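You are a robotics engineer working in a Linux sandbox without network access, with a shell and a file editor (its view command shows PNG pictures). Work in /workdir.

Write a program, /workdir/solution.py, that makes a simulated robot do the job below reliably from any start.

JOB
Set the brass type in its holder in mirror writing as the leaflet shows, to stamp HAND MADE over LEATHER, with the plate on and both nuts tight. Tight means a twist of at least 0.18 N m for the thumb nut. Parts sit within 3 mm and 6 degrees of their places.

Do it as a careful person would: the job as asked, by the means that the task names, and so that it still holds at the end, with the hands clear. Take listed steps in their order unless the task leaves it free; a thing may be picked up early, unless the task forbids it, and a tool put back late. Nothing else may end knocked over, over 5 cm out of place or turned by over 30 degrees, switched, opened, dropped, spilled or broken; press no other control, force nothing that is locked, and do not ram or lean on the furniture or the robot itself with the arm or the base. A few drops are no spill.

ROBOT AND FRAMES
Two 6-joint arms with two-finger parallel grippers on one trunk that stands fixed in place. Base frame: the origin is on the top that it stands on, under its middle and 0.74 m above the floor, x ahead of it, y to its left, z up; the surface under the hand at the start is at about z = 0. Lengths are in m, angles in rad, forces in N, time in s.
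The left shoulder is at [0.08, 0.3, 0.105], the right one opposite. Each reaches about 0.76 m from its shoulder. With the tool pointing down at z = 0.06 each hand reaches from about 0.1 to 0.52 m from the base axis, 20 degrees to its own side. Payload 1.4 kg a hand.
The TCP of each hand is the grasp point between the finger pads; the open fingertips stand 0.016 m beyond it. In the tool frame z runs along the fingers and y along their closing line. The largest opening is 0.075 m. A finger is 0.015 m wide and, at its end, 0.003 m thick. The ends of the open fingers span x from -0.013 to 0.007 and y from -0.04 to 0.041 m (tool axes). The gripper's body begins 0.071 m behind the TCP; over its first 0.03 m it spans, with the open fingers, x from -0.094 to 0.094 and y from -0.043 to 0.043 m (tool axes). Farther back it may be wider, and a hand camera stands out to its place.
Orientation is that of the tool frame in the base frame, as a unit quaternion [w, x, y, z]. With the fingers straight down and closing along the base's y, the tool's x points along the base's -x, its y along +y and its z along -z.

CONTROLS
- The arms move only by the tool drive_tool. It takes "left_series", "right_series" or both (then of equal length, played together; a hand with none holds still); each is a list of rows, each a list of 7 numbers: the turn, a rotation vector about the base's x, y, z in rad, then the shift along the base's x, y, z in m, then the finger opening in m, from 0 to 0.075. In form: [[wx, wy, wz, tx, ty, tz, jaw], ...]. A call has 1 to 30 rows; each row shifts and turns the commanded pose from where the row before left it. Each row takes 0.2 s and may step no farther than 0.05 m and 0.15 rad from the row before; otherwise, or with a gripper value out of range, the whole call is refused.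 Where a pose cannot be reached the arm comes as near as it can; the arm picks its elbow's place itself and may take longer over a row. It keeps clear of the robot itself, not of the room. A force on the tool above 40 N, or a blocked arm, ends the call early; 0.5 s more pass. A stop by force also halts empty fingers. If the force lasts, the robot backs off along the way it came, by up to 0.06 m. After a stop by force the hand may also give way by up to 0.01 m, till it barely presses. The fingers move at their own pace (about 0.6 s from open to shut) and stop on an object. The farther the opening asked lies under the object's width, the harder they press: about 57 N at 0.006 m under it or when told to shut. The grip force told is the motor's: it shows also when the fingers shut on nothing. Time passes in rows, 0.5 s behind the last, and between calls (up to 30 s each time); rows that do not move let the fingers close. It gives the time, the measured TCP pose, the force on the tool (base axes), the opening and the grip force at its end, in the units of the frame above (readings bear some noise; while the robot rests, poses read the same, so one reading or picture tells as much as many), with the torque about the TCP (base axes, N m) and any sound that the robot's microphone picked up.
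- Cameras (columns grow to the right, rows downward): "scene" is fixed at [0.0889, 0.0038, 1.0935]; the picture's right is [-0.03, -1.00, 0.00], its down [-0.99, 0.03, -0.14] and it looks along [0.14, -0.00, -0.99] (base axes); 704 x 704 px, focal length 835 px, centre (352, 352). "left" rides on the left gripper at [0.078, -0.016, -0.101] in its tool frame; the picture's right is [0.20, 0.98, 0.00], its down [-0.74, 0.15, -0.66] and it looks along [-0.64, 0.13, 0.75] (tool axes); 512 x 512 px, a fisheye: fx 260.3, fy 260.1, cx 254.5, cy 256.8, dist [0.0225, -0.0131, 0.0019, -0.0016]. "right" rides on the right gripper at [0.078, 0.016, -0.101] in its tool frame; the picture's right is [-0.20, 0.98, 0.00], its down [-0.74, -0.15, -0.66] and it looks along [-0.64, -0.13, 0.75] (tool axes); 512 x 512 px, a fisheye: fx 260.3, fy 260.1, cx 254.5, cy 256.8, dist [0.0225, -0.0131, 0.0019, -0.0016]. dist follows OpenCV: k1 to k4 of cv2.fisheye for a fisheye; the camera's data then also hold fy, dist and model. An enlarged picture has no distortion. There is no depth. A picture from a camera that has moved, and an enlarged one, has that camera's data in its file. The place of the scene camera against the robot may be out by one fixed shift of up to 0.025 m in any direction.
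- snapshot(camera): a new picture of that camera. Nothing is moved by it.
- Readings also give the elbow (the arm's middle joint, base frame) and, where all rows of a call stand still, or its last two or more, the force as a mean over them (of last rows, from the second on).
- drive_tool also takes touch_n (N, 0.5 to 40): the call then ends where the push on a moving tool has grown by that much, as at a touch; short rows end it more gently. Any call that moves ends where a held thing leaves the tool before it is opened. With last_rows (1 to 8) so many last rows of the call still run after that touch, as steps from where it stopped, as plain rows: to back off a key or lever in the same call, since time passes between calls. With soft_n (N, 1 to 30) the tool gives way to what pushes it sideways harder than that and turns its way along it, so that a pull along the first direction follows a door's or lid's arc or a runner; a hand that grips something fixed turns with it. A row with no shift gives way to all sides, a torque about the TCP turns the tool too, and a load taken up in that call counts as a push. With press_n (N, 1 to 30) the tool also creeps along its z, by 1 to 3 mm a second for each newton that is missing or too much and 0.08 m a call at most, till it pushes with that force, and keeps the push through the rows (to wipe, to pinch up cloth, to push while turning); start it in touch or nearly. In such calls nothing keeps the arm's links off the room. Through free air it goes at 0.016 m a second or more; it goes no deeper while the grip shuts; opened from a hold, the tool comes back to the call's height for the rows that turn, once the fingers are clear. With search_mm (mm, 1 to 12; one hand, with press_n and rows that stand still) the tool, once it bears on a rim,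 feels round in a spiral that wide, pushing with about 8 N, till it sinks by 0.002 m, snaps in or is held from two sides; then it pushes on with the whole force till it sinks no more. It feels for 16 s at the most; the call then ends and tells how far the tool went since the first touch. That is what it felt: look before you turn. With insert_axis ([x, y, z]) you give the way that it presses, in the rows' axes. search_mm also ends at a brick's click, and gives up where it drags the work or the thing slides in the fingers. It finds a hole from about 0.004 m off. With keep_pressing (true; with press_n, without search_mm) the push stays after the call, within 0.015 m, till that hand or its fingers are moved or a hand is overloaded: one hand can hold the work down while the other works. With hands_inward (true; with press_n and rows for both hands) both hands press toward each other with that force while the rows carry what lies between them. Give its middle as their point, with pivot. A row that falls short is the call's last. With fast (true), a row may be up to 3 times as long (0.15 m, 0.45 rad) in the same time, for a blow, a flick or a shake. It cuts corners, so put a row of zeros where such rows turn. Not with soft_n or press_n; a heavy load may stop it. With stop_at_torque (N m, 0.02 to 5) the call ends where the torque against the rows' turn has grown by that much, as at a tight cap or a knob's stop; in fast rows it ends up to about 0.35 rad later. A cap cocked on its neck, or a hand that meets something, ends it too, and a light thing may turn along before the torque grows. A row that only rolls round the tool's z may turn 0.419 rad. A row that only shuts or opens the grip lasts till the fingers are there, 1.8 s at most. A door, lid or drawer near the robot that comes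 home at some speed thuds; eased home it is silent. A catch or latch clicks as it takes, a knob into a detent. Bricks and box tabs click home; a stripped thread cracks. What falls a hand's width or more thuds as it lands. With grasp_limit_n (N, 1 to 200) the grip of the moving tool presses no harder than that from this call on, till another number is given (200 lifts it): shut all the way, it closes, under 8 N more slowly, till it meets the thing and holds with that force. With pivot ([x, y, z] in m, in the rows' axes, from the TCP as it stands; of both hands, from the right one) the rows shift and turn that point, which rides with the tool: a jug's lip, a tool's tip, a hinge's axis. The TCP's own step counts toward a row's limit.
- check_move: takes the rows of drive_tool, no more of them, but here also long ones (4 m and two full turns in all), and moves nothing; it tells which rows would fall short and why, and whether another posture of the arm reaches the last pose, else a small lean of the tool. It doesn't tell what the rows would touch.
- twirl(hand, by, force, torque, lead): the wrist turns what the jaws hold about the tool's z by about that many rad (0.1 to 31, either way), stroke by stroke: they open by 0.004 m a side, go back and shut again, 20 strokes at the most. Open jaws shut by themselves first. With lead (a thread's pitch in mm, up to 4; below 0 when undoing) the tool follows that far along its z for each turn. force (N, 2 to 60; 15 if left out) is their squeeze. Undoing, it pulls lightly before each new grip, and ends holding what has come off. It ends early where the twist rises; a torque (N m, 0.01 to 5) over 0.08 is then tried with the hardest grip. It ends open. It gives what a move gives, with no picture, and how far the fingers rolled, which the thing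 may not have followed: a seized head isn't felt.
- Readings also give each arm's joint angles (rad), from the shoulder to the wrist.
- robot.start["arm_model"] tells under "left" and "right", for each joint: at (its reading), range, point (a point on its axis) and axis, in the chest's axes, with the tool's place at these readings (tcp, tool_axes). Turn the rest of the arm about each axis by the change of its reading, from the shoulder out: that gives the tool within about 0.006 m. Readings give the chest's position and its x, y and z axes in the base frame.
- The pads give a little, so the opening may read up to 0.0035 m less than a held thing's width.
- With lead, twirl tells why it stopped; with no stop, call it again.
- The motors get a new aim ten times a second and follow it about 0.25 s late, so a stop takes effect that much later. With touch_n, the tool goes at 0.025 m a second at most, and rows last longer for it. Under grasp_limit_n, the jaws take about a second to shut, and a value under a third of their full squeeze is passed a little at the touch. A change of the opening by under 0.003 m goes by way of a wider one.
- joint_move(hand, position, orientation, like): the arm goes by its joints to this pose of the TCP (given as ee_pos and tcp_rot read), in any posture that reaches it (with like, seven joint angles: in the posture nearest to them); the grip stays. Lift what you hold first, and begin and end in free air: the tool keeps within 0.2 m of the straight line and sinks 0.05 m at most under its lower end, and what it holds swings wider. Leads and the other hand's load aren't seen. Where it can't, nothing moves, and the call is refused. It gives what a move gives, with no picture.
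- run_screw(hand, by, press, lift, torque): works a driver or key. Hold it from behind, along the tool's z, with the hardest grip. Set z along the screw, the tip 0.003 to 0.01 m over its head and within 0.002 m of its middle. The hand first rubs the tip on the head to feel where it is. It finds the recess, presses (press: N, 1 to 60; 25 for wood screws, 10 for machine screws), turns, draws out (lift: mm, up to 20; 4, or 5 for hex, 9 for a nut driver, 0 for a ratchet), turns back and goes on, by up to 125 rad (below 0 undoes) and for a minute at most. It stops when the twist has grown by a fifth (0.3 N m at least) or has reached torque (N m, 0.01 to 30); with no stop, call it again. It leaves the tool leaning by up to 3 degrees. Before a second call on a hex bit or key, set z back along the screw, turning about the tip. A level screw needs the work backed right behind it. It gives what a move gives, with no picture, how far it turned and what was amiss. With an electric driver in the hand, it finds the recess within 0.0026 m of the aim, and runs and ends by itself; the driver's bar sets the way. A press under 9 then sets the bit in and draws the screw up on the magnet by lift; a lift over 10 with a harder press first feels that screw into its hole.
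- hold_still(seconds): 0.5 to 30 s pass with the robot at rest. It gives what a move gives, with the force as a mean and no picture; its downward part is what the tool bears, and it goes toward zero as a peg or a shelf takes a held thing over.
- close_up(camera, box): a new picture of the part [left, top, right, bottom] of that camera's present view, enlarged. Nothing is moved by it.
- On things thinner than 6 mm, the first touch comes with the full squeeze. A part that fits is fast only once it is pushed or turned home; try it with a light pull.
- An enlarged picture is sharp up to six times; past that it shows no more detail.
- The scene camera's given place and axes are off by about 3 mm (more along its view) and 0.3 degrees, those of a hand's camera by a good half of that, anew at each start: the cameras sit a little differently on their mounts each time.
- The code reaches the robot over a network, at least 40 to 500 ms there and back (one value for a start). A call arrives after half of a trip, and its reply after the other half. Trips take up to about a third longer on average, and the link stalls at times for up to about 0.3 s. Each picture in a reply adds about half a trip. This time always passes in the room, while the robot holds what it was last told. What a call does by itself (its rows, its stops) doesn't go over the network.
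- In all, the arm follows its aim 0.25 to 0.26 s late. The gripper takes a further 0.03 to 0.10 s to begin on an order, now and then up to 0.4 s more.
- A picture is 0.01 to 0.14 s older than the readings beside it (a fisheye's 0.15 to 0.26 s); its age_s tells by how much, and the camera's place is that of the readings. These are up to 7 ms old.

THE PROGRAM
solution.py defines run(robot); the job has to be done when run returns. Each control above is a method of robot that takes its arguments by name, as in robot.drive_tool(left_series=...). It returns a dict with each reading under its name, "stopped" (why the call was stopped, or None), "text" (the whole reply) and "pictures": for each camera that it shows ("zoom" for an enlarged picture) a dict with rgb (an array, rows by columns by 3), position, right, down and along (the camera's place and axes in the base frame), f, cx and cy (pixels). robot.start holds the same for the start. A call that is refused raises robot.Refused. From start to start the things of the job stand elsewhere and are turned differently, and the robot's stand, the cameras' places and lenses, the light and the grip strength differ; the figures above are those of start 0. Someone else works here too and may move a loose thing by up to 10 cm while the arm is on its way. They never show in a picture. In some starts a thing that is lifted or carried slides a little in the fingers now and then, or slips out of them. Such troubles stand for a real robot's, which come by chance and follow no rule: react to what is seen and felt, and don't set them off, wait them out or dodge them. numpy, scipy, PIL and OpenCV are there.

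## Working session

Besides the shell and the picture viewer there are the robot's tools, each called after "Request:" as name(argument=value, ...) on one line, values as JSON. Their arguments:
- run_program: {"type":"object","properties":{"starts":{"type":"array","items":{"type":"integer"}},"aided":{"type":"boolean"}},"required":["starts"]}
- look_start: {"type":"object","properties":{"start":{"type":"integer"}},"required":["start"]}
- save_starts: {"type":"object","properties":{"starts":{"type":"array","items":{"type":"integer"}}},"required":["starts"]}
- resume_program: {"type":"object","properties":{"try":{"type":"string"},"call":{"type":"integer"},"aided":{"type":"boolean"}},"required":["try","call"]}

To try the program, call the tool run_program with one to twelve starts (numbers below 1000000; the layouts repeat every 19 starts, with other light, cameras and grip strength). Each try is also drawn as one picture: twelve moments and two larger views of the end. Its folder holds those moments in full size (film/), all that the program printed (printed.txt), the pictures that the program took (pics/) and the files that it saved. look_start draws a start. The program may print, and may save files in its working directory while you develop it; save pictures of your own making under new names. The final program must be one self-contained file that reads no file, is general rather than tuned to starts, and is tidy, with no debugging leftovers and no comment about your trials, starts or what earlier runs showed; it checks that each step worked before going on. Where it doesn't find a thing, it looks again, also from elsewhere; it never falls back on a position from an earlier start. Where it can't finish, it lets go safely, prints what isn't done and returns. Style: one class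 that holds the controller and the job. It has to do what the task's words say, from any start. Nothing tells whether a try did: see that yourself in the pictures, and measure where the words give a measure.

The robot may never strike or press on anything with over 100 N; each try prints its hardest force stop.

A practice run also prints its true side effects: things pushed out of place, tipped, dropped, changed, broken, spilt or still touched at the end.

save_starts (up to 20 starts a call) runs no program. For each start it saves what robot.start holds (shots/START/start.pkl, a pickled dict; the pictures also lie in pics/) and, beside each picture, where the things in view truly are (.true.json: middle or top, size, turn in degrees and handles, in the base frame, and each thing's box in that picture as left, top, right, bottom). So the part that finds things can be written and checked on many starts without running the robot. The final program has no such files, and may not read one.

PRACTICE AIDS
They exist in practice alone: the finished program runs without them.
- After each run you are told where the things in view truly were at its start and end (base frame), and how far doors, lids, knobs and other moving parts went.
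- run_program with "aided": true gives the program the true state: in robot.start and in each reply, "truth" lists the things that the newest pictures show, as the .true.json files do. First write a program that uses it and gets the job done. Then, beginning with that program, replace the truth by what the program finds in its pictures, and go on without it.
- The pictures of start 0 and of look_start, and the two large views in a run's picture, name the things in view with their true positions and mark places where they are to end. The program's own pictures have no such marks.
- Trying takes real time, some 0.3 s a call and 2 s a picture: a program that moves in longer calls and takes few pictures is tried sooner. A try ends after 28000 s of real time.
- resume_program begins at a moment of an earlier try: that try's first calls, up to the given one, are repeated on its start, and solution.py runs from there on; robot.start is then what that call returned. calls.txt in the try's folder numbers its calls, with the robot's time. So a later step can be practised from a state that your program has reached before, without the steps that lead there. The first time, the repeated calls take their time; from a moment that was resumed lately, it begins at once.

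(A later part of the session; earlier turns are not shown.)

```bash
cd /workdir && cat src/i_plan.py
```

```text
    # ------------------------------------------------------------ planning

    def seats(self, part):
        """The free seats on the holder that the part may take, as (place, pose)."""
        if part.kind is PLATE_KIND:
            return [(None, PLATE_SEAT), (None, PLATE_SEAT @ HALF_TURN)]
        if part.kind is NUT_KIND:
            return [(stud, seat @ pose(R)) for stud, seat in NUT_SEATS.items() if stud not in self.nuts_on
                    for R in headings(np.eye(3), 360, 30)]
        turns = [np.eye(4)] + [HALF_TURN] * (part.letter in SAME_HALF_TURNED)
        free = [pocket for pocket, letter in POCKETS.items() if pocket not in self.filled and part.letter in (letter, None)]
        return [(pocket, PIECE_SEATS[pocket] @ T) for pocket in free[:3] for T in turns]

    def stages(self, part):
        """The ways of putting the part down: the plate on its bars, others at the freest spot of each zone of the table."""
        kind = part.kind
        if kind is PLATE_KIND:
            poses = [self.slab @ PLATE_ON_BARS @ T for T in (np.eye(4), HALF_TURN)]
            return [Record(pose=T, rest=0, floor=T[2, 3] - PLATE_THICKNESS, cost=0.0) for T in poses]
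        local = box_corners(np.arange(-0.32, 0.321, 0.01), np.arange(-0.23, 0.1, 0.01), (0,))
        cells = apply(self.slab, local)
        cells[:, 2] = floor_under(self.slab, cells)
        things = [s for s in self.solids(part) if distance([s], apply(self.slab, (0, 0, -0.006))) > 0]
        room = stacked(things + placed(self.slab, BARS))
        free = np.minimum(gaps(room, cells + 0.011 * UP), abs(beyond(self.slab, SLAB_HALF, cells)) + 0.012)
        worth = np.minimum(free, 0.06) - 0.05 * np.linalg.norm(cells - self.holder[:3, 3], axis=1)
        worth += self.unrest * 0.02 * self.random.random(len(cells))
        zones = (local[:, 0] + 0.325) // 0.13 * 2 + (local[:, 1] > -SLAB_HALF[1])
        best = [np.argmax(np.where(zones == zone, worth, -1)) for zone in np.unique(zones)]
        radius = np.linalg.norm(kind.corners[:, :2], axis=1).max()
        return [Record(pose=resting(kind.corners, R, cells[k], cells[k, 2]), rest=rest, floor=cells[k, 2],
                       cost=0.5 * np.linalg.norm(cells[k] - part.pose[:3, 3]) + 0.01 / min(free[k], 0.06))
                for k in best if free[k] > radius + 0.02
                for rest, base in enumerate(kind.rests[:3]) for R in headings(base, 360, 30)]

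    def strain(self, arm, T, opening, room):
        """How near to its limits and to obstacles the arm comes on its way down to T; infinite if too near."""
        low = readings_for(arm, T)
        if leeway(low) < 0.07 or leeway(high := readings_for(arm, shift(z=HOVER) @ T)) < 0.07:
            return np.inf
        own, gap = min(elbow_room(arm, low), elbow_room(arm, high)), np.inf
        if own < -0.016 or any(name == arm.name and own < least + 0.004 and np.linalg.norm(q - low) < 0.6
                               for name, q, least in self.barred):
            return np.inf
        for q in (low, 0.7 * low + 0.3 * high, high):
            if (gap := min(gap, self.clearance(arm, q, opening, room))) < 0.0005:
                return np.inf
        failed = sum(math.exp(-8 * ((q - high) ** 2).sum()) for other, q in self.shunned if other == arm.name)
        return 0.04 / min(leeway(low), leeway(high)) + 0.0006 / gap + 40 * max(0.0, 0.035 - own) \
            + 2.5 * failed + self.unrest * self.random.random()

    def shuts_freely(self, arm, T, grip, room):
        """Whether the fingers can shut at the pose T without catching anything but the part."""
        q = readings_for(arm, T)
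        return all(self.clearance(arm, q, opening, room) > 0 for opening in np.linspace(grip.width - 0.009, grip.opening, 4)[:-1])

    @staticmethod
    def detour(arm, T):
        """The cost of getting to the tool pose T from where the arm is."""
        return 0.4 * arm.parked + 0.06 * abs(readings_for(arm, T) - arm.q).sum()

    def best_target(self, task, arm, grip, moves):
        """The cheapest place for a part in this grip: its seat, or a stage from which fewer moves seat it."""
        best, kind = Record(cost=np.inf), task.part.kind
        if moves == 1:
            for place, seat in self.seats(task.part):
                R = seat[:3, :3] @ grip.pose[:3, :3]
                if abs(R[2, 1]) < 0.2 and kind.leans[0] < math.atan2(-R[2, 0], -R[2, 2]) < kind.leans[1]:
                    T = self.holder @ shift(z=max(kind.release, 0.003) + 2 * task.slack) @ seat @ grip.pose
                    cost = max(self.strain(arm, T, grip.width + more, task.room) for more in (-0.002, 0.008))
                    best = Record(cost=cost, place=place, seat=seat, tool=T) if cost < best.cost else best
            return best
        for stage in task.stages:
            known = task.costs.get(key := (id(stage), moves - 1), moves - 2)
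            if stage.rest and moves == 2 or 1 + stage.cost + known >= best.cost:
                continue
            for T in settings_down(kind, stage, grip.pose):
                cost = 1 + stage.cost + 2 * angle(T[:3, 2], stage.pose[:3, 2]) ** 2
                if cost + known < best.cost:
                    cost += self.strain(arm, T @ grip.pose, grip.width + GAP, task.room)
                if cost + known < best.cost:
                    if key not in task.costs:
                        task.costs[key] = known = self.best_grip(task, stage.pose, kind.grips[stage.rest], moves - 1).cost
                    if cost + known < best.cost:
                        best = Record(cost=cost + known, stage=stage, pose=T, seat=None, tool=T @ grip.pose)
        return best

    def best_grip(self, task, T, grips, moves, to_beat=None):
        """The cheapest grip on the part at the pose T from which that many moves seat it.

        With a plan to beat this is the first move, and the way from where the arms are counts too.
        """
        best = to_beat or Record(cost=np.inf)
        for grip, arm in itertools.product(sorted(grips, key=lambda grip: grip.cost), self.arms):
            key, cost = (id(grip.plain), arm.name, moves), grip.cost
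            if cost + task.costs.get(key, moves - 1) >= best.cost:
                continue
            cost += self.strain(arm, T @ grip.approach, grip.opening, task.room)
            cost += self.detour(arm, T @ grip.approach) if to_beat else 0
            if cost + moves - 1 < best.cost and (not to_beat or self.shuts_freely(arm, T @ grip.approach, grip, task.room)):
                if key not in task.costs:
                    task.costs[key] = self.best_target(task, arm, grip.plain, moves).cost
                if cost + task.costs[key] < best.cost:
                    best = Record(cost=cost + task.costs[key], part=task.part, arm=arm, grip=grip, moves=moves)
        return best

    def task_for(self, part, moves, slack=0.0):
        """What planning needs to know about one part; slack is how far the fingers may brush what is there."""
        return Record(part=part, room=self.obstacles(without=part) + np.float32((0, 0, 0, slack)), slack=slack,
                      costs={}, stages=self.stages(part) if moves > 1 else [])

    def plan_moves(self, parts, slack):
        """The part that is the easiest to seat, with the arm and the grip for its first move; or None."""
        best = Record(cost=np.inf)
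        parts = sorted(parts, key=lambda part: min(apart(part.pose, true_tool(arm, arm.q)) + arm.parked for arm in self.arms))
        for cramped, moves in itertools.product((False, True), (1, 2, 3, 4)):
            for part in (part for part in parts if moves > 1 or not part.askew):
                grips = grips_on(part.kind, part.pose[:3, :3])
                grips = cramped_grips(grips, part.pose[2, :3]) if cramped else grips
                before, best = best, self.best_grip(self.task_for(part, moves, slack), part.pose, grips, moves, best)
                if moves > 1 and best is not before:
                    break
            if best.cost < 2.5 + (1.5 + 2 * self.unrest) * moves:
                break
        return best if best.cost < np.inf else None

    def plan_grab(self, parts, slack):
        """The easiest way of just getting hold of one of the parts, so as to set it down in the open; or None."""
        best = Record(cost=np.inf)
        for leans in ((0.0,), (0.3, -0.3, 0.55, -0.55)):
            for part in parts:
                room = self.task_for(part, 1, slack).room
                for grip, arm in itertools.product(grabs_on(part, leans), self.arms):
                    if grip.cost < best.cost:
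                        T = part.pose @ grip.pose
                        cost = grip.cost + self.strain(arm, T, grip.opening, room)
                        if cost < best.cost and (cost := cost + self.detour(arm, T)) < best.cost \
                                and self.shuts_freely(arm, T, grip, room):
                            best = Record(cost=cost, part=part, arm=arm, grip=grip, moves=0)
            if best.cost < np.inf:
                return best
        return None

    def ways_out(self, part):
        """The few pushes that bring a part best away from the robot and from other things, as (gain, push)."""
        floor = floor_under(self.slab, part.pose[:3, 3])
        foot = np.r_[part.pose[:2, 3], floor + 0.004]
        things = [s for s in self.solids(part) + placed(self.slab, BARS) if distance([s], foot - 0.008 * UP * bool(floor)) > 0]
        pushes = []
        for R in headings(self.slab[:3, :3], 360, 22.5):
            places = foot + np.outer(np.arange(0, 0.055, 0.005), R[:, 0])
            free = distance(things, places)
            passable = np.cumprod((free > min(free[0], 0.016) - 0.001) & (floor_under(self.slab, places) >= floor))
            worth = passable * (np.minimum(free, 0.035) + np.minimum(distance(self.stands(), places), 0.12))
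            pushes.append((worth.max() - worth[0], places[worth.argmax()] - foot))
        return sorted((push for push in pushes if push[0] > 0.006), key=lambda push: -push[0])[:5]

    def plan_nudge(self, parts, slack):
        """The best way of pushing one of the parts toward the open; or None."""
        best = Record(cost=np.inf)
        for part in parts:
            before, after = self.obstacles() + np.float32((0, 0, 0, slack)), self.task_for(part, 1, slack).room
            for gain, push in self.ways_out(part):
                for grip, arm in itertools.product(sorted(nudges_on(part, push), key=lambda grip: grip.cost), self.arms):
                    T, cost = part.pose @ grip.approach, grip.cost + 40 * (0.06 - gain)
                    for share, room in ((0, before), (0.5, after), (1, after)):
                        if cost < best.cost:
                            cost += self.strain(arm, shift(*share * grip.push) @ T, 0.0, room) / 2
                    if cost < best.cost and (cost := cost + self.detour(arm, T)) < best.cost:
                        best = Record(cost=cost, part=part, arm=arm, grip=grip, moves=0)
        return best if best.cost < np.inf else None

    def plan(self, parts, slack=0.0):
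        """What to take next, and how: first what lies askew, last what can only be grabbed or pushed; or None."""
        small = [part for part in parts if part.kind is not PLATE_KIND]
        plates = [part for part in parts if part.kind is PLATE_KIND]
        for planner, among, more in ((self.plan_grab, [part for part in small if part.askew], 0.001),
                                     (self.plan_moves, [part for part in small if not part.askew] + plates, 0.0),
                                     (self.plan_moves, plates, 0.003),
                                     (self.plan_grab, [part for part in small if part.seen_close], 0.002),
                                     (self.plan_nudge, [part for part in small if part.seen_close and not part.askew], 0.001)):
            for _ in range(10):
                if (plan := planner(among, slack + more)) is None:
                    break
                if self.allowed(plan.arm, plan.part.pose @ plan.grip.approach, plan.grip.opening):
                    return plan
        return None

    def open_place_for(self, arm):
        """Where a part can be let go of just as it was taken up, but for its heading; or None."""
        held, best = arm.held, Record(cost=np.inf)
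        task, taken = self.task_for(held.part, 2), held.taken_at @ held.pose
        for stage in task.stages:
            T = resting(held.part.kind.corners, stage.pose[:3, :3] @ taken[:3, :3], stage.pose[:3, 3], stage.floor)
            T = shift(z=max(0.002, stage.floor + 0.011 - apply(T @ inv(held.pose), PAD)[2])) @ T
            if not stage.rest and stage.cost < best.cost:
                cost = stage.cost + self.strain(arm, T @ inv(held.pose), arm.width + 2 * GAP, task.room)
                best = Record(cost=cost, stage=stage, pose=T, seat=None, tool=T @ inv(held.pose)) if cost < best.cost else best
        return best if best.cost < np.inf else None

    def nearest_target(self, arm, first):
        """The place for the held part from which the fewest moves, but at least that many, seat it; or None."""
        grip = Record(pose=inv(arm.held.pose), width=arm.held.width)
        for moves, slack in itertools.product(range(first, 5), (0, 0.0015)):
            best = self.best_target(self.task_for(arm.held.part, moves, slack), arm, grip, moves)
            if best.cost < np.inf:
                return best
        return None

    def target_for(self, arm):
        """Where the held part goes next. An unread piece, or a plate that has been dropped, is first put down."""
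        held, part = arm.held, arm.held.part
        first = 2 if part.askew or part.kind is PIECE_KIND and part.letter is None else 1
        for _ in range(10):
            target = self.open_place_for(arm) if held.blind else self.nearest_target(arm, first)
            if target is None and not held.blind and part.kind is not PLATE_KIND:
                target = self.open_place_for(arm)
            if target is None:
                break
            if self.allowed(arm, target.tool, arm.width + GAP):
                return target
        raise Trouble(f"there is no place for a {part.kind.name} as it is held")

    def stroke_round(self, stud):
        """The arm that can turn farthest round a stud, and its tool's poses on the holder for one such stroke."""
        room, strokes = self.obstacles(), []
        for arm, (pitch, worth) in itertools.product(self.arms, ((0.0, 1.0), (-0.25, 0.5), (0.25, 0.5))):
            poses = [NUT_SEATS[stud] @ pose(rz(-a)) @ nut_grip(pitch) for a in np.arange(0, 4 * np.pi, STROKE_STEP)]
            for free, run in itertools.groupby(poses, lambda T: self.strain(arm, self.holder @ T, NUT_OPENING, room) < np.inf
                                               and elbow_room(arm, readings_for(arm, self.holder @ T)) > 0.012):
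                if free and len(stroke := list(run)[1:-1]) > 3:
                    strokes.append((len(stroke) * worth * (1.3 - 0.3 * arm.parked), arm, stroke))
        note("strokes", [(round(w), a.name, len(s), tool_note(s[0])[:9]) for w, a, s in strokes])
        if not strokes:
            raise Trouble("a nut is out of reach")
        return max(strokes, key=lambda s: s[0])[1:]
```

```bash
cd /workdir && cat src/j_job.py
```

```text
    # ------------------------------------------------------------ handling

    def nudge(self, arm, part, push):
        """Pushes a part along with the shut fingers, and finds it again."""
        start, way = true_tool(arm, arm.q), unit(push)
        self.move(arm, shift(*push) @ true_tool(arm, arm.aim), step=0.004, touch_n=15)
        part.pose = shift(*way * max(0.0, (true_tool(arm, arm.q) - start)[:3, 3] @ way - RUN_UP)) @ part.pose
        note("nudged", push.round(3), (true_tool(arm, arm.q) - start)[:3, 3].round(3))
        self.move(arm, shift(*-RUN_UP * way) @ true_tool(arm, arm.aim), step=0.003)
        self.lift(arm, LOOKOUT)
        self.grip(arm, PEEP)
        self.relocate(arm, part)

    def take(self, plan):
        """Picks the planned part up; gives the arm, or None if it was only pushed or a closer look tells against it."""
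        part = plan.part
        for slack in (0.0, 0.001, 0.002, 0.002, None):
            arm, T = plan.arm, part.pose @ plan.grip.approach
            self.park(but=arm)
            note("take", part.letter or part.kind.name, arm.name, "moves", plan.moves, "cost %.2f" % plan.cost, part.pose[:3, 3].round(3), "tool", tool_note(T))
            self.hover(arm, T, plan.grip.opening or PEEP)
            if slack is None:
                break
            self.relocate(arm, part)
            if not any(part is other for other in self.wanted()) or (plan := self.plan([part], slack)) is None:
                return None
            T = part.pose @ plan.grip.approach
            way = twist_of(inv(true_tool(arm, arm.q)) @ shift(z=LOOKOUT) @ T)
            if plan.arm is arm and np.linalg.norm(way[:3]) < 0.02 and np.linalg.norm(way[3:]) < 0.3:
                break
        self.type_checked &= not (part.askew and self.by_holder(part.pose))
        arm.aim, arm.jaw = arm.q, plan.grip.opening
        self.come_down(arm, T)
        off = self.home_in(arm, T)
        note("down off", (twist_of(inv(T) @ true_tool(arm, arm.q)) * MMDEG).round(1))
        if np.linalg.norm(off[:3]) > 0.0045:
            raise Trouble(f"the fingers did not get round a {part.kind.name}")
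        if not plan.grip.opening:
            return self.nudge(arm, part, plan.grip.push)
        self.grip(arm, 0.0)
        note("width %.1f of %.1f" % (arm.width * 1000, plan.grip.width * 1000))
        width = plan.grip.width
        if part is self.plate and -0.005 < arm.width - BAR_TO_RIM < 0.002:
            width, part.askew = BAR_TO_RIM, True
        if not -0.005 < arm.width - width < (WIDE_OPEN if plan.grip.blind else 0.0045):
            self.grip(arm, plan.grip.opening)
            raise Trouble(f"the grip missed a {part.kind.name}")
        arm.held = Record(part=part, pose=twist(off * (1, 0, 1, 0, 1, 0)) @ inv(plan.grip.pose), width=width,
                          share=0.0, fix=np.eye(4), taken_at=T, blind=plan.grip.blind)
        self.lift(arm, HOVER)
        if not arm.held.blind:
            self.read_held(arm, self.inspect(arm))
        return arm

    def let_go(self, arm, opening):
        """Opens the fingers by that much and lifts the hand clear."""
        opening, arm.held = min(max(arm.held.width, arm.width) + opening, WIDE_OPEN), None
        self.grip(arm, opening)
        self.lift(arm, LOOKOUT + 0.005)

    def put_down(self, arm, target):
        """Stands the held part on the table and finds it again there."""
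        part, T = arm.held.part, target.pose @ inv(arm.held.pose)
        note("stage", target.stage.rest, target.pose[:3, 3].round(3), "tip %.0f" % np.degrees(angle(target.pose[:3, 2], target.stage.pose[:3, 2])), tool_note(T))
        self.hover(arm, T)
        if arm.held.blind:
            part.letter = None
        else:
            self.inspect(arm)
        T = target.pose @ inv(arm.held.pose)
        self.come_down(arm, T, 0.004)
        if apart(true_tool(arm, arm.q), T) > 0.009:
            raise Trouble("something is in the way where a part was to stand")
        self.move(arm, shift(z=-0.002) @ T, step=0.003)
        note("set down at", (twist_of(inv(T) @ true_tool(arm, arm.q)) * MMDEG).round(1))
        part.pose, part.askew = target.stage.pose, False
        self.let_go(arm, GAP * (1 + arm.held.blind))
        self.relocate(arm, part)

    @staticmethod
    def fix_distance(arm, high):
        """Corrects the held part's distance from the camera, as it seems that much higher than what it stands on."""
        if abs(high) < 0.004:
            tool, eye = true_tool(arm, arm.q), changed(arm.lens, pose=true_camera(arm, arm.q))
            T = tool @ arm.held.fix @ arm.held.pose
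            arm.held.fix = inv(tool) @ pose(T[:3, :3], along_ray(eye, T[:3, 3], T[2, 3] - high)) @ inv(arm.held.pose)

    def corners_for(self, arm, seat):
        """The corners of a pocket for which the hand has room to lean, the freest first."""
        room = self.obstacles(arm)

        def freedom(corner):
            q = readings_for(arm, self.holder @ eased(seat, corner, 0, 0, 0.007, *EASING[:, 3:].max(0)) @ inv(arm.held.pose))
            return min(self.clearance(arm, q, arm.width, room), 0.04 * leeway(q))

        corners = sorted(itertools.product((1, -1), repeat=2), key=freedom, reverse=True)
        note("corners", [(c, round(freedom(c) * 1000, 1)) for c in corners])
        return [corner for corner in corners if freedom(corner) > -0.001] or corners[:1]

    def over_seat(self, arm, seat):
        """Where the arm's readings have the held part, from its seat."""
        return (inv(self.holder @ seat) @ true_tool(arm, arm.q) @ arm.held.pose)[:3, 3]

    def dip(self, arm, seat, corner, vigour):
        """Dips one corner of the held piece into its pocket, slides it up to the walls there and rights it."""
        to_tool, arm.aim = inv(arm.held.pose), arm.q
        self.come_down(arm, self.holder @ seat @ to_tool, EASING[0, 2])
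        lag = self.over_seat(arm, seat)[2] - EASING[0, 2]
        note("over", (self.over_seat(arm, seat) * 1000).round(1), corner)
        if lag > 0.006:
            self.lost.append((self.holder @ seat)[:3, 3])
            raise Trouble("something lies on a pocket")
        steps, arm.aim = EASING.copy(), (arm.aim + arm.q) / 2
        steps[:, :2] += 0.15 * vigour * np.maximum(steps[:, :2], 0)
        steps[:, 2] -= (max(0.0, lag / 2) + 0.0007 * vigour) * (steps[:, 2] < POCKET_DEPTH)
        self.follow(arm, [readings_for(arm, self.holder @ eased(seat, corner, *step) @ to_tool) for step in steps])

    def sinks_home(self, arm, pocket):
        """Loosens the grip on a piece in the mouth of its pocket; tells whether it has sunk home, or else grips it again."""
        arm.aim = arm.q
        self.grip(arm, arm.held.width + 0.005)
        view = self.look(arm, apply(self.holder, at_height(ring(0.05, centre=pocket), 0.005)))
        piece = placed(self.holder @ PIECE_SEATS[pocket], PIECES[None].solids, 0.003)
        self.fit_holder(changed(view, blockers=view.blockers + piece))
        shot("loosened", view, [(PIECES[POCKETS[pocket]], self.holder @ PIECE_SEATS[pocket]), (self.dressed_holder(), self.holder)])
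        if self.is_home(view, pocket, True):
            return True
        self.grip(arm, 0.0)
        return False

    def ease_in(self, arm, pocket, seat):
        """Brings the held piece down into its pocket; a neighbour may keep the fingers from taking it all the way."""
        corners = self.corners_for(arm, seat)
        self.hover(arm, self.holder @ seat @ inv(arm.held.pose))
        for attempt, aside in enumerate((0, 0, 0, 0.002, -0.002, 0.003, -0.003)):
            self.sight(arm, seat)
            self.dip(arm, shift(x=aside) @ seat, corners[attempt % len(corners)], min(attempt, 4))
            off = self.over_seat(arm, seat)
            note("eased", (off * 1000).round(1))
            if PIECE_KIND.inside[0] < off[2] and abs(off[:2]).max() < 0.0045:
                if off[2] < PIECE_KIND.inside[1] or attempt and off[2] < 0.0075 and self.sinks_home(arm, pocket):
                    return
            shot("blocked", self.look(arm, (T := true_tool(arm, arm.q) @ arm.held.pose)[:3, 3] + box_corners(*[(-0.025, 0.025)] * 3)), [(shape_of(arm.held.part), T), (self.dressed_holder(), self.holder)])
            self.lift(arm, LOOKOUT - EASING[-1, 2], 0.008)
        raise Trouble("a piece does not go into its pocket")

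    def lower_on(self, arm, seat):
        """Lowers the held plate or nut over the studs, steering by the hand's camera."""
        kind = arm.held.part.kind
        feet = kind.corners[kind.corners[:, 2] < kind.corners[:, 2].min() + 1e-4]

        def seated():
            return self.holder @ seat @ inv(arm.held.fix @ arm.held.pose)

        self.hover(arm, seated())
        self.sight(arm, seat)
        arm.aim, pushes, height = arm.q, 0, kind.entry + 0.003
        for attempt in range(14):
            aside = np.r_[np.zeros((2, 2)), ring(0.0012, 6)[[0, 3, 1, 4, 2, 5]]][pushes % 8]
            above = self.holder @ shift(*aside, height) @ inv(self.holder) @ seated()
            self.come_down(arm, shift(z=-height) @ above, height)
            over = self.sight(arm, seat)
            miss = abs(apply(seat @ over, feet) - apply(seat, feet) - (*aside, 0))[:, :2].max()
            note("over", (twist_of(over) * MMDEG).round(2), "miss %.2f" % (miss * 1000))
            arm.aim = (arm.aim + arm.q) / 2
            if miss > 0.001 + 0.0001 * attempt:
                continue
            self.move(arm, shift(*self.holder[:3, 2] * (kind.release - over[2, 3])) @ true_tool(arm, arm.aim), step=0.003)
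            over, pushes = self.sight(arm, seat), pushes + 1
            note("pushed", (twist_of(over) * MMDEG).round(2))
            if kind.inside[0] < over[2, 3] < kind.inside[1] and abs(over[:2, 3]).max() < 0.002:
                return
            if kind is NUT_KIND and over[2, 3] > kind.inside[1]:
                self.fix_distance(arm, over[2, 3] - kind.entry)
        raise Trouble(f"a {kind.name} does not go on")

    def set_piece(self, arm, target):
        part = arm.held.part
        self.ease_in(arm, target.place, target.seat)
        self.forget(part)
        self.filled.add(target.place)
        self.type_checked &= len(self.filled) < len(POCKETS)
        self.let_go(arm, 0.008)
        view = self.look(arm, apply(self.holder, at_height(ring(0.05, centre=target.place), 0.005)))
        self.fit_holder(view)
        if not self.check_pockets(view, [target.place]):
            raise Trouble("a piece is not home in its pocket")

    def set_plate(self, arm, target):
        self.lower_on(arm, target.seat)
        self.plate.pose, self.plate.askew = self.holder @ target.seat, True
        self.let_go(arm, 0.012)
        self.check_plate(arm)

    def set_nut(self, arm, target):
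        part = arm.held.part
        self.lower_on(arm, target.seat)
        self.forget(part)
        self.nuts_on[target.place] = False
        self.let_go(arm, GAP)

    def deliver(self, arm):
        """Brings the held part into its seat, or to where it can be gripped for that."""
        part, target = arm.held.part, self.target_for(arm)
        if target.seat is None:
            return self.put_down(arm, target)
        note("seat", target.place, tool_note(self.holder @ target.seat @ inv(arm.held.pose)))
        {"piece": self.set_piece, "plate": self.set_plate, "nut": self.set_nut}[part.kind.name](arm, target)

    def spin(self, arm, path):
        """Turns the nut through one stroke with a light grip and goes back; tells whether it ran free."""
        self.centre_on(arm, true_tool(arm, path[0]))
        self.grip(arm, 0.0, force=12)
        free = arm.width > NUT_GRIPPED and self.follow(arm, path[1:], stop_at_torque=0.12)
        k = np.argmin(np.linalg.norm(path - arm.q, axis=1))
        note("stroke", free, k, len(path), "%.1f" % (arm.width * 1000), (twist_of(inv(true_tool(arm, path[k])) @ true_tool(arm, arm.q)) * MMDEG).round(1), arm.torque)
        self.grip(arm, NUT_OPENING)
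        if apart(true_tool(arm, arm.q), true_tool(arm, path[k])) > 0.008:
            raise Trouble("the hand has been drawn off a stud")
        self.follow(arm, path[k::-1])
        return free

    def firm_up(self, arm, path):
        """Turns the nut on in small steps with the full grip; tells whether the wrist has felt it tight."""
        self.grip(arm, 0.0)
        twists, tight = [], False
        for q in np.linspace(path[:-1], path[1:], 4, endpoint=False, axis=1).reshape(-1, 6)[1:32]:
            if not self.follow(arm, [q]):
                break
            twists.append(arm.torque @ self.holder[:3, 2])
            if tight := len(twists) > 1 and np.mean(twists[-2:]) > FIRM or sum(t > ENOUGH for t in twists) > 5:
                break
        note("firm", tight, np.round(twists, 2))
        self.follow(arm, [arm.q])
        self.grip(arm, NUT_OPENING)
        return tight

    def run_down(self, arm, path, binds):
        """Gives the nut two turns, after backing it off if it binds; tells whether it became snug on the way."""
        if binds:
            self.follow(arm, path[1:])
            self.spin(arm, path[::-1])
            self.follow(arm, path[-2::-1])
        return not all(self.spin(arm, path) for _ in range(math.ceil(4 * np.pi / STROKE_STEP / (len(path) - 1))))

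    def comes_off(self, arm, stud, place):
        """Pulls with a faint grip at the nut that has this pose; tells whether it has come off with the hand."""
        self.grip(arm, 0.0, force=1.5)
        T = true_tool(arm, arm.q)
        if self.move(arm, shift(z=LOOKOUT) @ true_tool(arm, arm.aim), step=0.004):
            self.grip(arm, 0.0)
        note("pulled %.1f" % (arm.width * 1000))
        if arm.width < NUT_GRIPPED or apart(true_tool(arm, arm.q), T) < 0.015:
            self.grip(arm, NUT_OPENING)
            self.move(arm, shift(z=LOOKOUT) @ T)
            return False
        del self.nuts_on[stud]
        self.parts.append(part_for(NUT_KIND, Record(pose=place, letter=None)))
        arm.held = Record(part=self.parts[-1], pose=inv(T) @ place, width=2 * NUT_RADIUS, share=0.0, fix=np.eye(4),
                          taken_at=T, blind=False)
        self.inspect(arm)
        return True

    def tighten(self, stud):
        """Runs the nut down its stud till it is snug on the plate, and then makes it tight.

        A nut whose thread does not take is put on anew; the other way up, if it has slid all the way down.
        """
        arm, stroke = self.stroke_round(stud)
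        self.park(but=arm)
        self.hover(arm, self.holder @ stroke[0], NUT_OPENING)
        snug, tight, lowest, stalled = False, False, np.inf, 0
        for attempt in range(16):
            height = self.nut_height(arm, stud)
            down, (lowest, stalled) = height < 0.0025, (height, 0) if height < lowest - 0.001 else (lowest, stalled + 1)
            if tight and down:
                self.nuts_on[stud] = True
                return
            poses = [self.holder @ shift(z=0.7 * max(0.0, height - 0.002)) @ T for T in stroke]
            path, arm.aim = np.array([readings_for(arm, T) for T in poses]), arm.q
            self.come_down(arm, poses[0])
            self.centre_on(arm, poses[0])
            if stalled == 5 or down and attempt == 0:
                if self.comes_off(arm, stud, self.holder @ NUT_SEATS[stud] @ shift(z=height) @ (OVERTURN if down else np.eye(4))):
                    return self.deliver(arm)
                continue
            if down and (snug or stalled == 3):
                snug, tight = False, self.firm_up(arm, path)
            else:
                snug, tight = self.run_down(arm, path, snug), False
            self.lift(arm, LOOKOUT)
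        raise Trouble("a nut does not become tight")

    # ------------------------------------------------------------ the job

    def wanted(self):
        """The parts that may be handled next: the type first, then the plate, then the nuts."""
        if self.plate and self.plate.askew and not self.plate_on:
            return [self.plate]
        if len(self.filled) < len(POCKETS):
            pieces = [part for part in self.parts if part.kind is PIECE_KIND and self.seats(part)]
            read = [part for part in pieces if part.letter]
            return read + [part for part in pieces if not part.letter and (part.askew or len(read) < len(POCKETS) - len(self.filled))]
        if not self.plate_on:
            return [self.plate] if self.plate and self.type_checked else []
        return [part for part in self.parts if part.kind is NUT_KIND]

    def undone(self):
        """What is still to do, in words."""
        empty = [letter for pocket, letter in POCKETS.items() if pocket not in self.filled]
        loose = len(STUDS) - sum(self.nuts_on.values())
        return [f"set the type {' '.join(empty)}"] * bool(empty) + ["put the plate on"] * (not self.plate_on) \
            + [f"tighten {loose} of the nuts"] * bool(loose)

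    def step(self):
        """Tightens a nut, or moves one part."""
        if loose := [stud for stud, tight in self.nuts_on.items() if not tight]:
            return self.tighten(loose[0])
        self.proofread()
        parts = self.wanted()
        if (plan := self.plan(parts)) is None:
            return self.look_closer(parts)
        if arm := self.take(plan):
            self.deliver(arm)

    def recover(self):
        """Brings the hands up after a step has failed, and puts what they hold back where it was taken."""
        for arm in self.arms:
            arm.aim = arm.q
            if not arm.parked and true_tool(arm, arm.q)[2, 3] < 0.085:
                if not arm.held and arm.jaw == 0 and arm.width > 0.004:
                    self.grip(arm, arm.width + GAP)
                self.move(arm, shift(z=0.035) @ true_tool(arm, arm.q))
            if arm.held:
                self.hover(arm, arm.held.taken_at)
                self.come_down(arm, arm.held.taken_at, 0.002)
                self.let_go(arm, GAP)

    def attempt(self, *actions):
        """Does the actions in turn; tells whether all have worked."""
        try:
            for action in actions:
                action()
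        except (Trouble, self.robot.Refused) as trouble:
            note("TROUBLE", trouble)
            self.last_trouble = str(trouble)
            for arm in (arm for arm in self.arms if not arm.parked):
                self.shunned.append((arm.name, arm.q))
                self.type_checked &= not self.by_holder(true_tool(arm, arm.q))
            return False
        return True

    def run(self):
        self.attempt(self.swing_aside)
        in_order, furthest, idle = False, 0, 0
        while self.undone() and idle < PATIENCE:
            in_order = self.attempt(self.step) if in_order else self.attempt(self.recover, self.survey)
            progress = len(self.filled) + self.plate_on + sum(1 + tight for tight in self.nuts_on.values())
            furthest, idle = max(furthest, progress), 0 if progress > furthest else idle + 1
            self.unrest = 0.08 * max(0, idle - 2)
        if not self.attempt(self.recover, self.park):
            self.attempt(self.recover, self.park)
        print(f"Not done: {'; '.join(self.undone())} ({self.last_trouble})." if self.undone()
              else "The type is set, the plate is on and both nuts are tight.")


def run(robot):
    TypeSetter(robot).run()
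```

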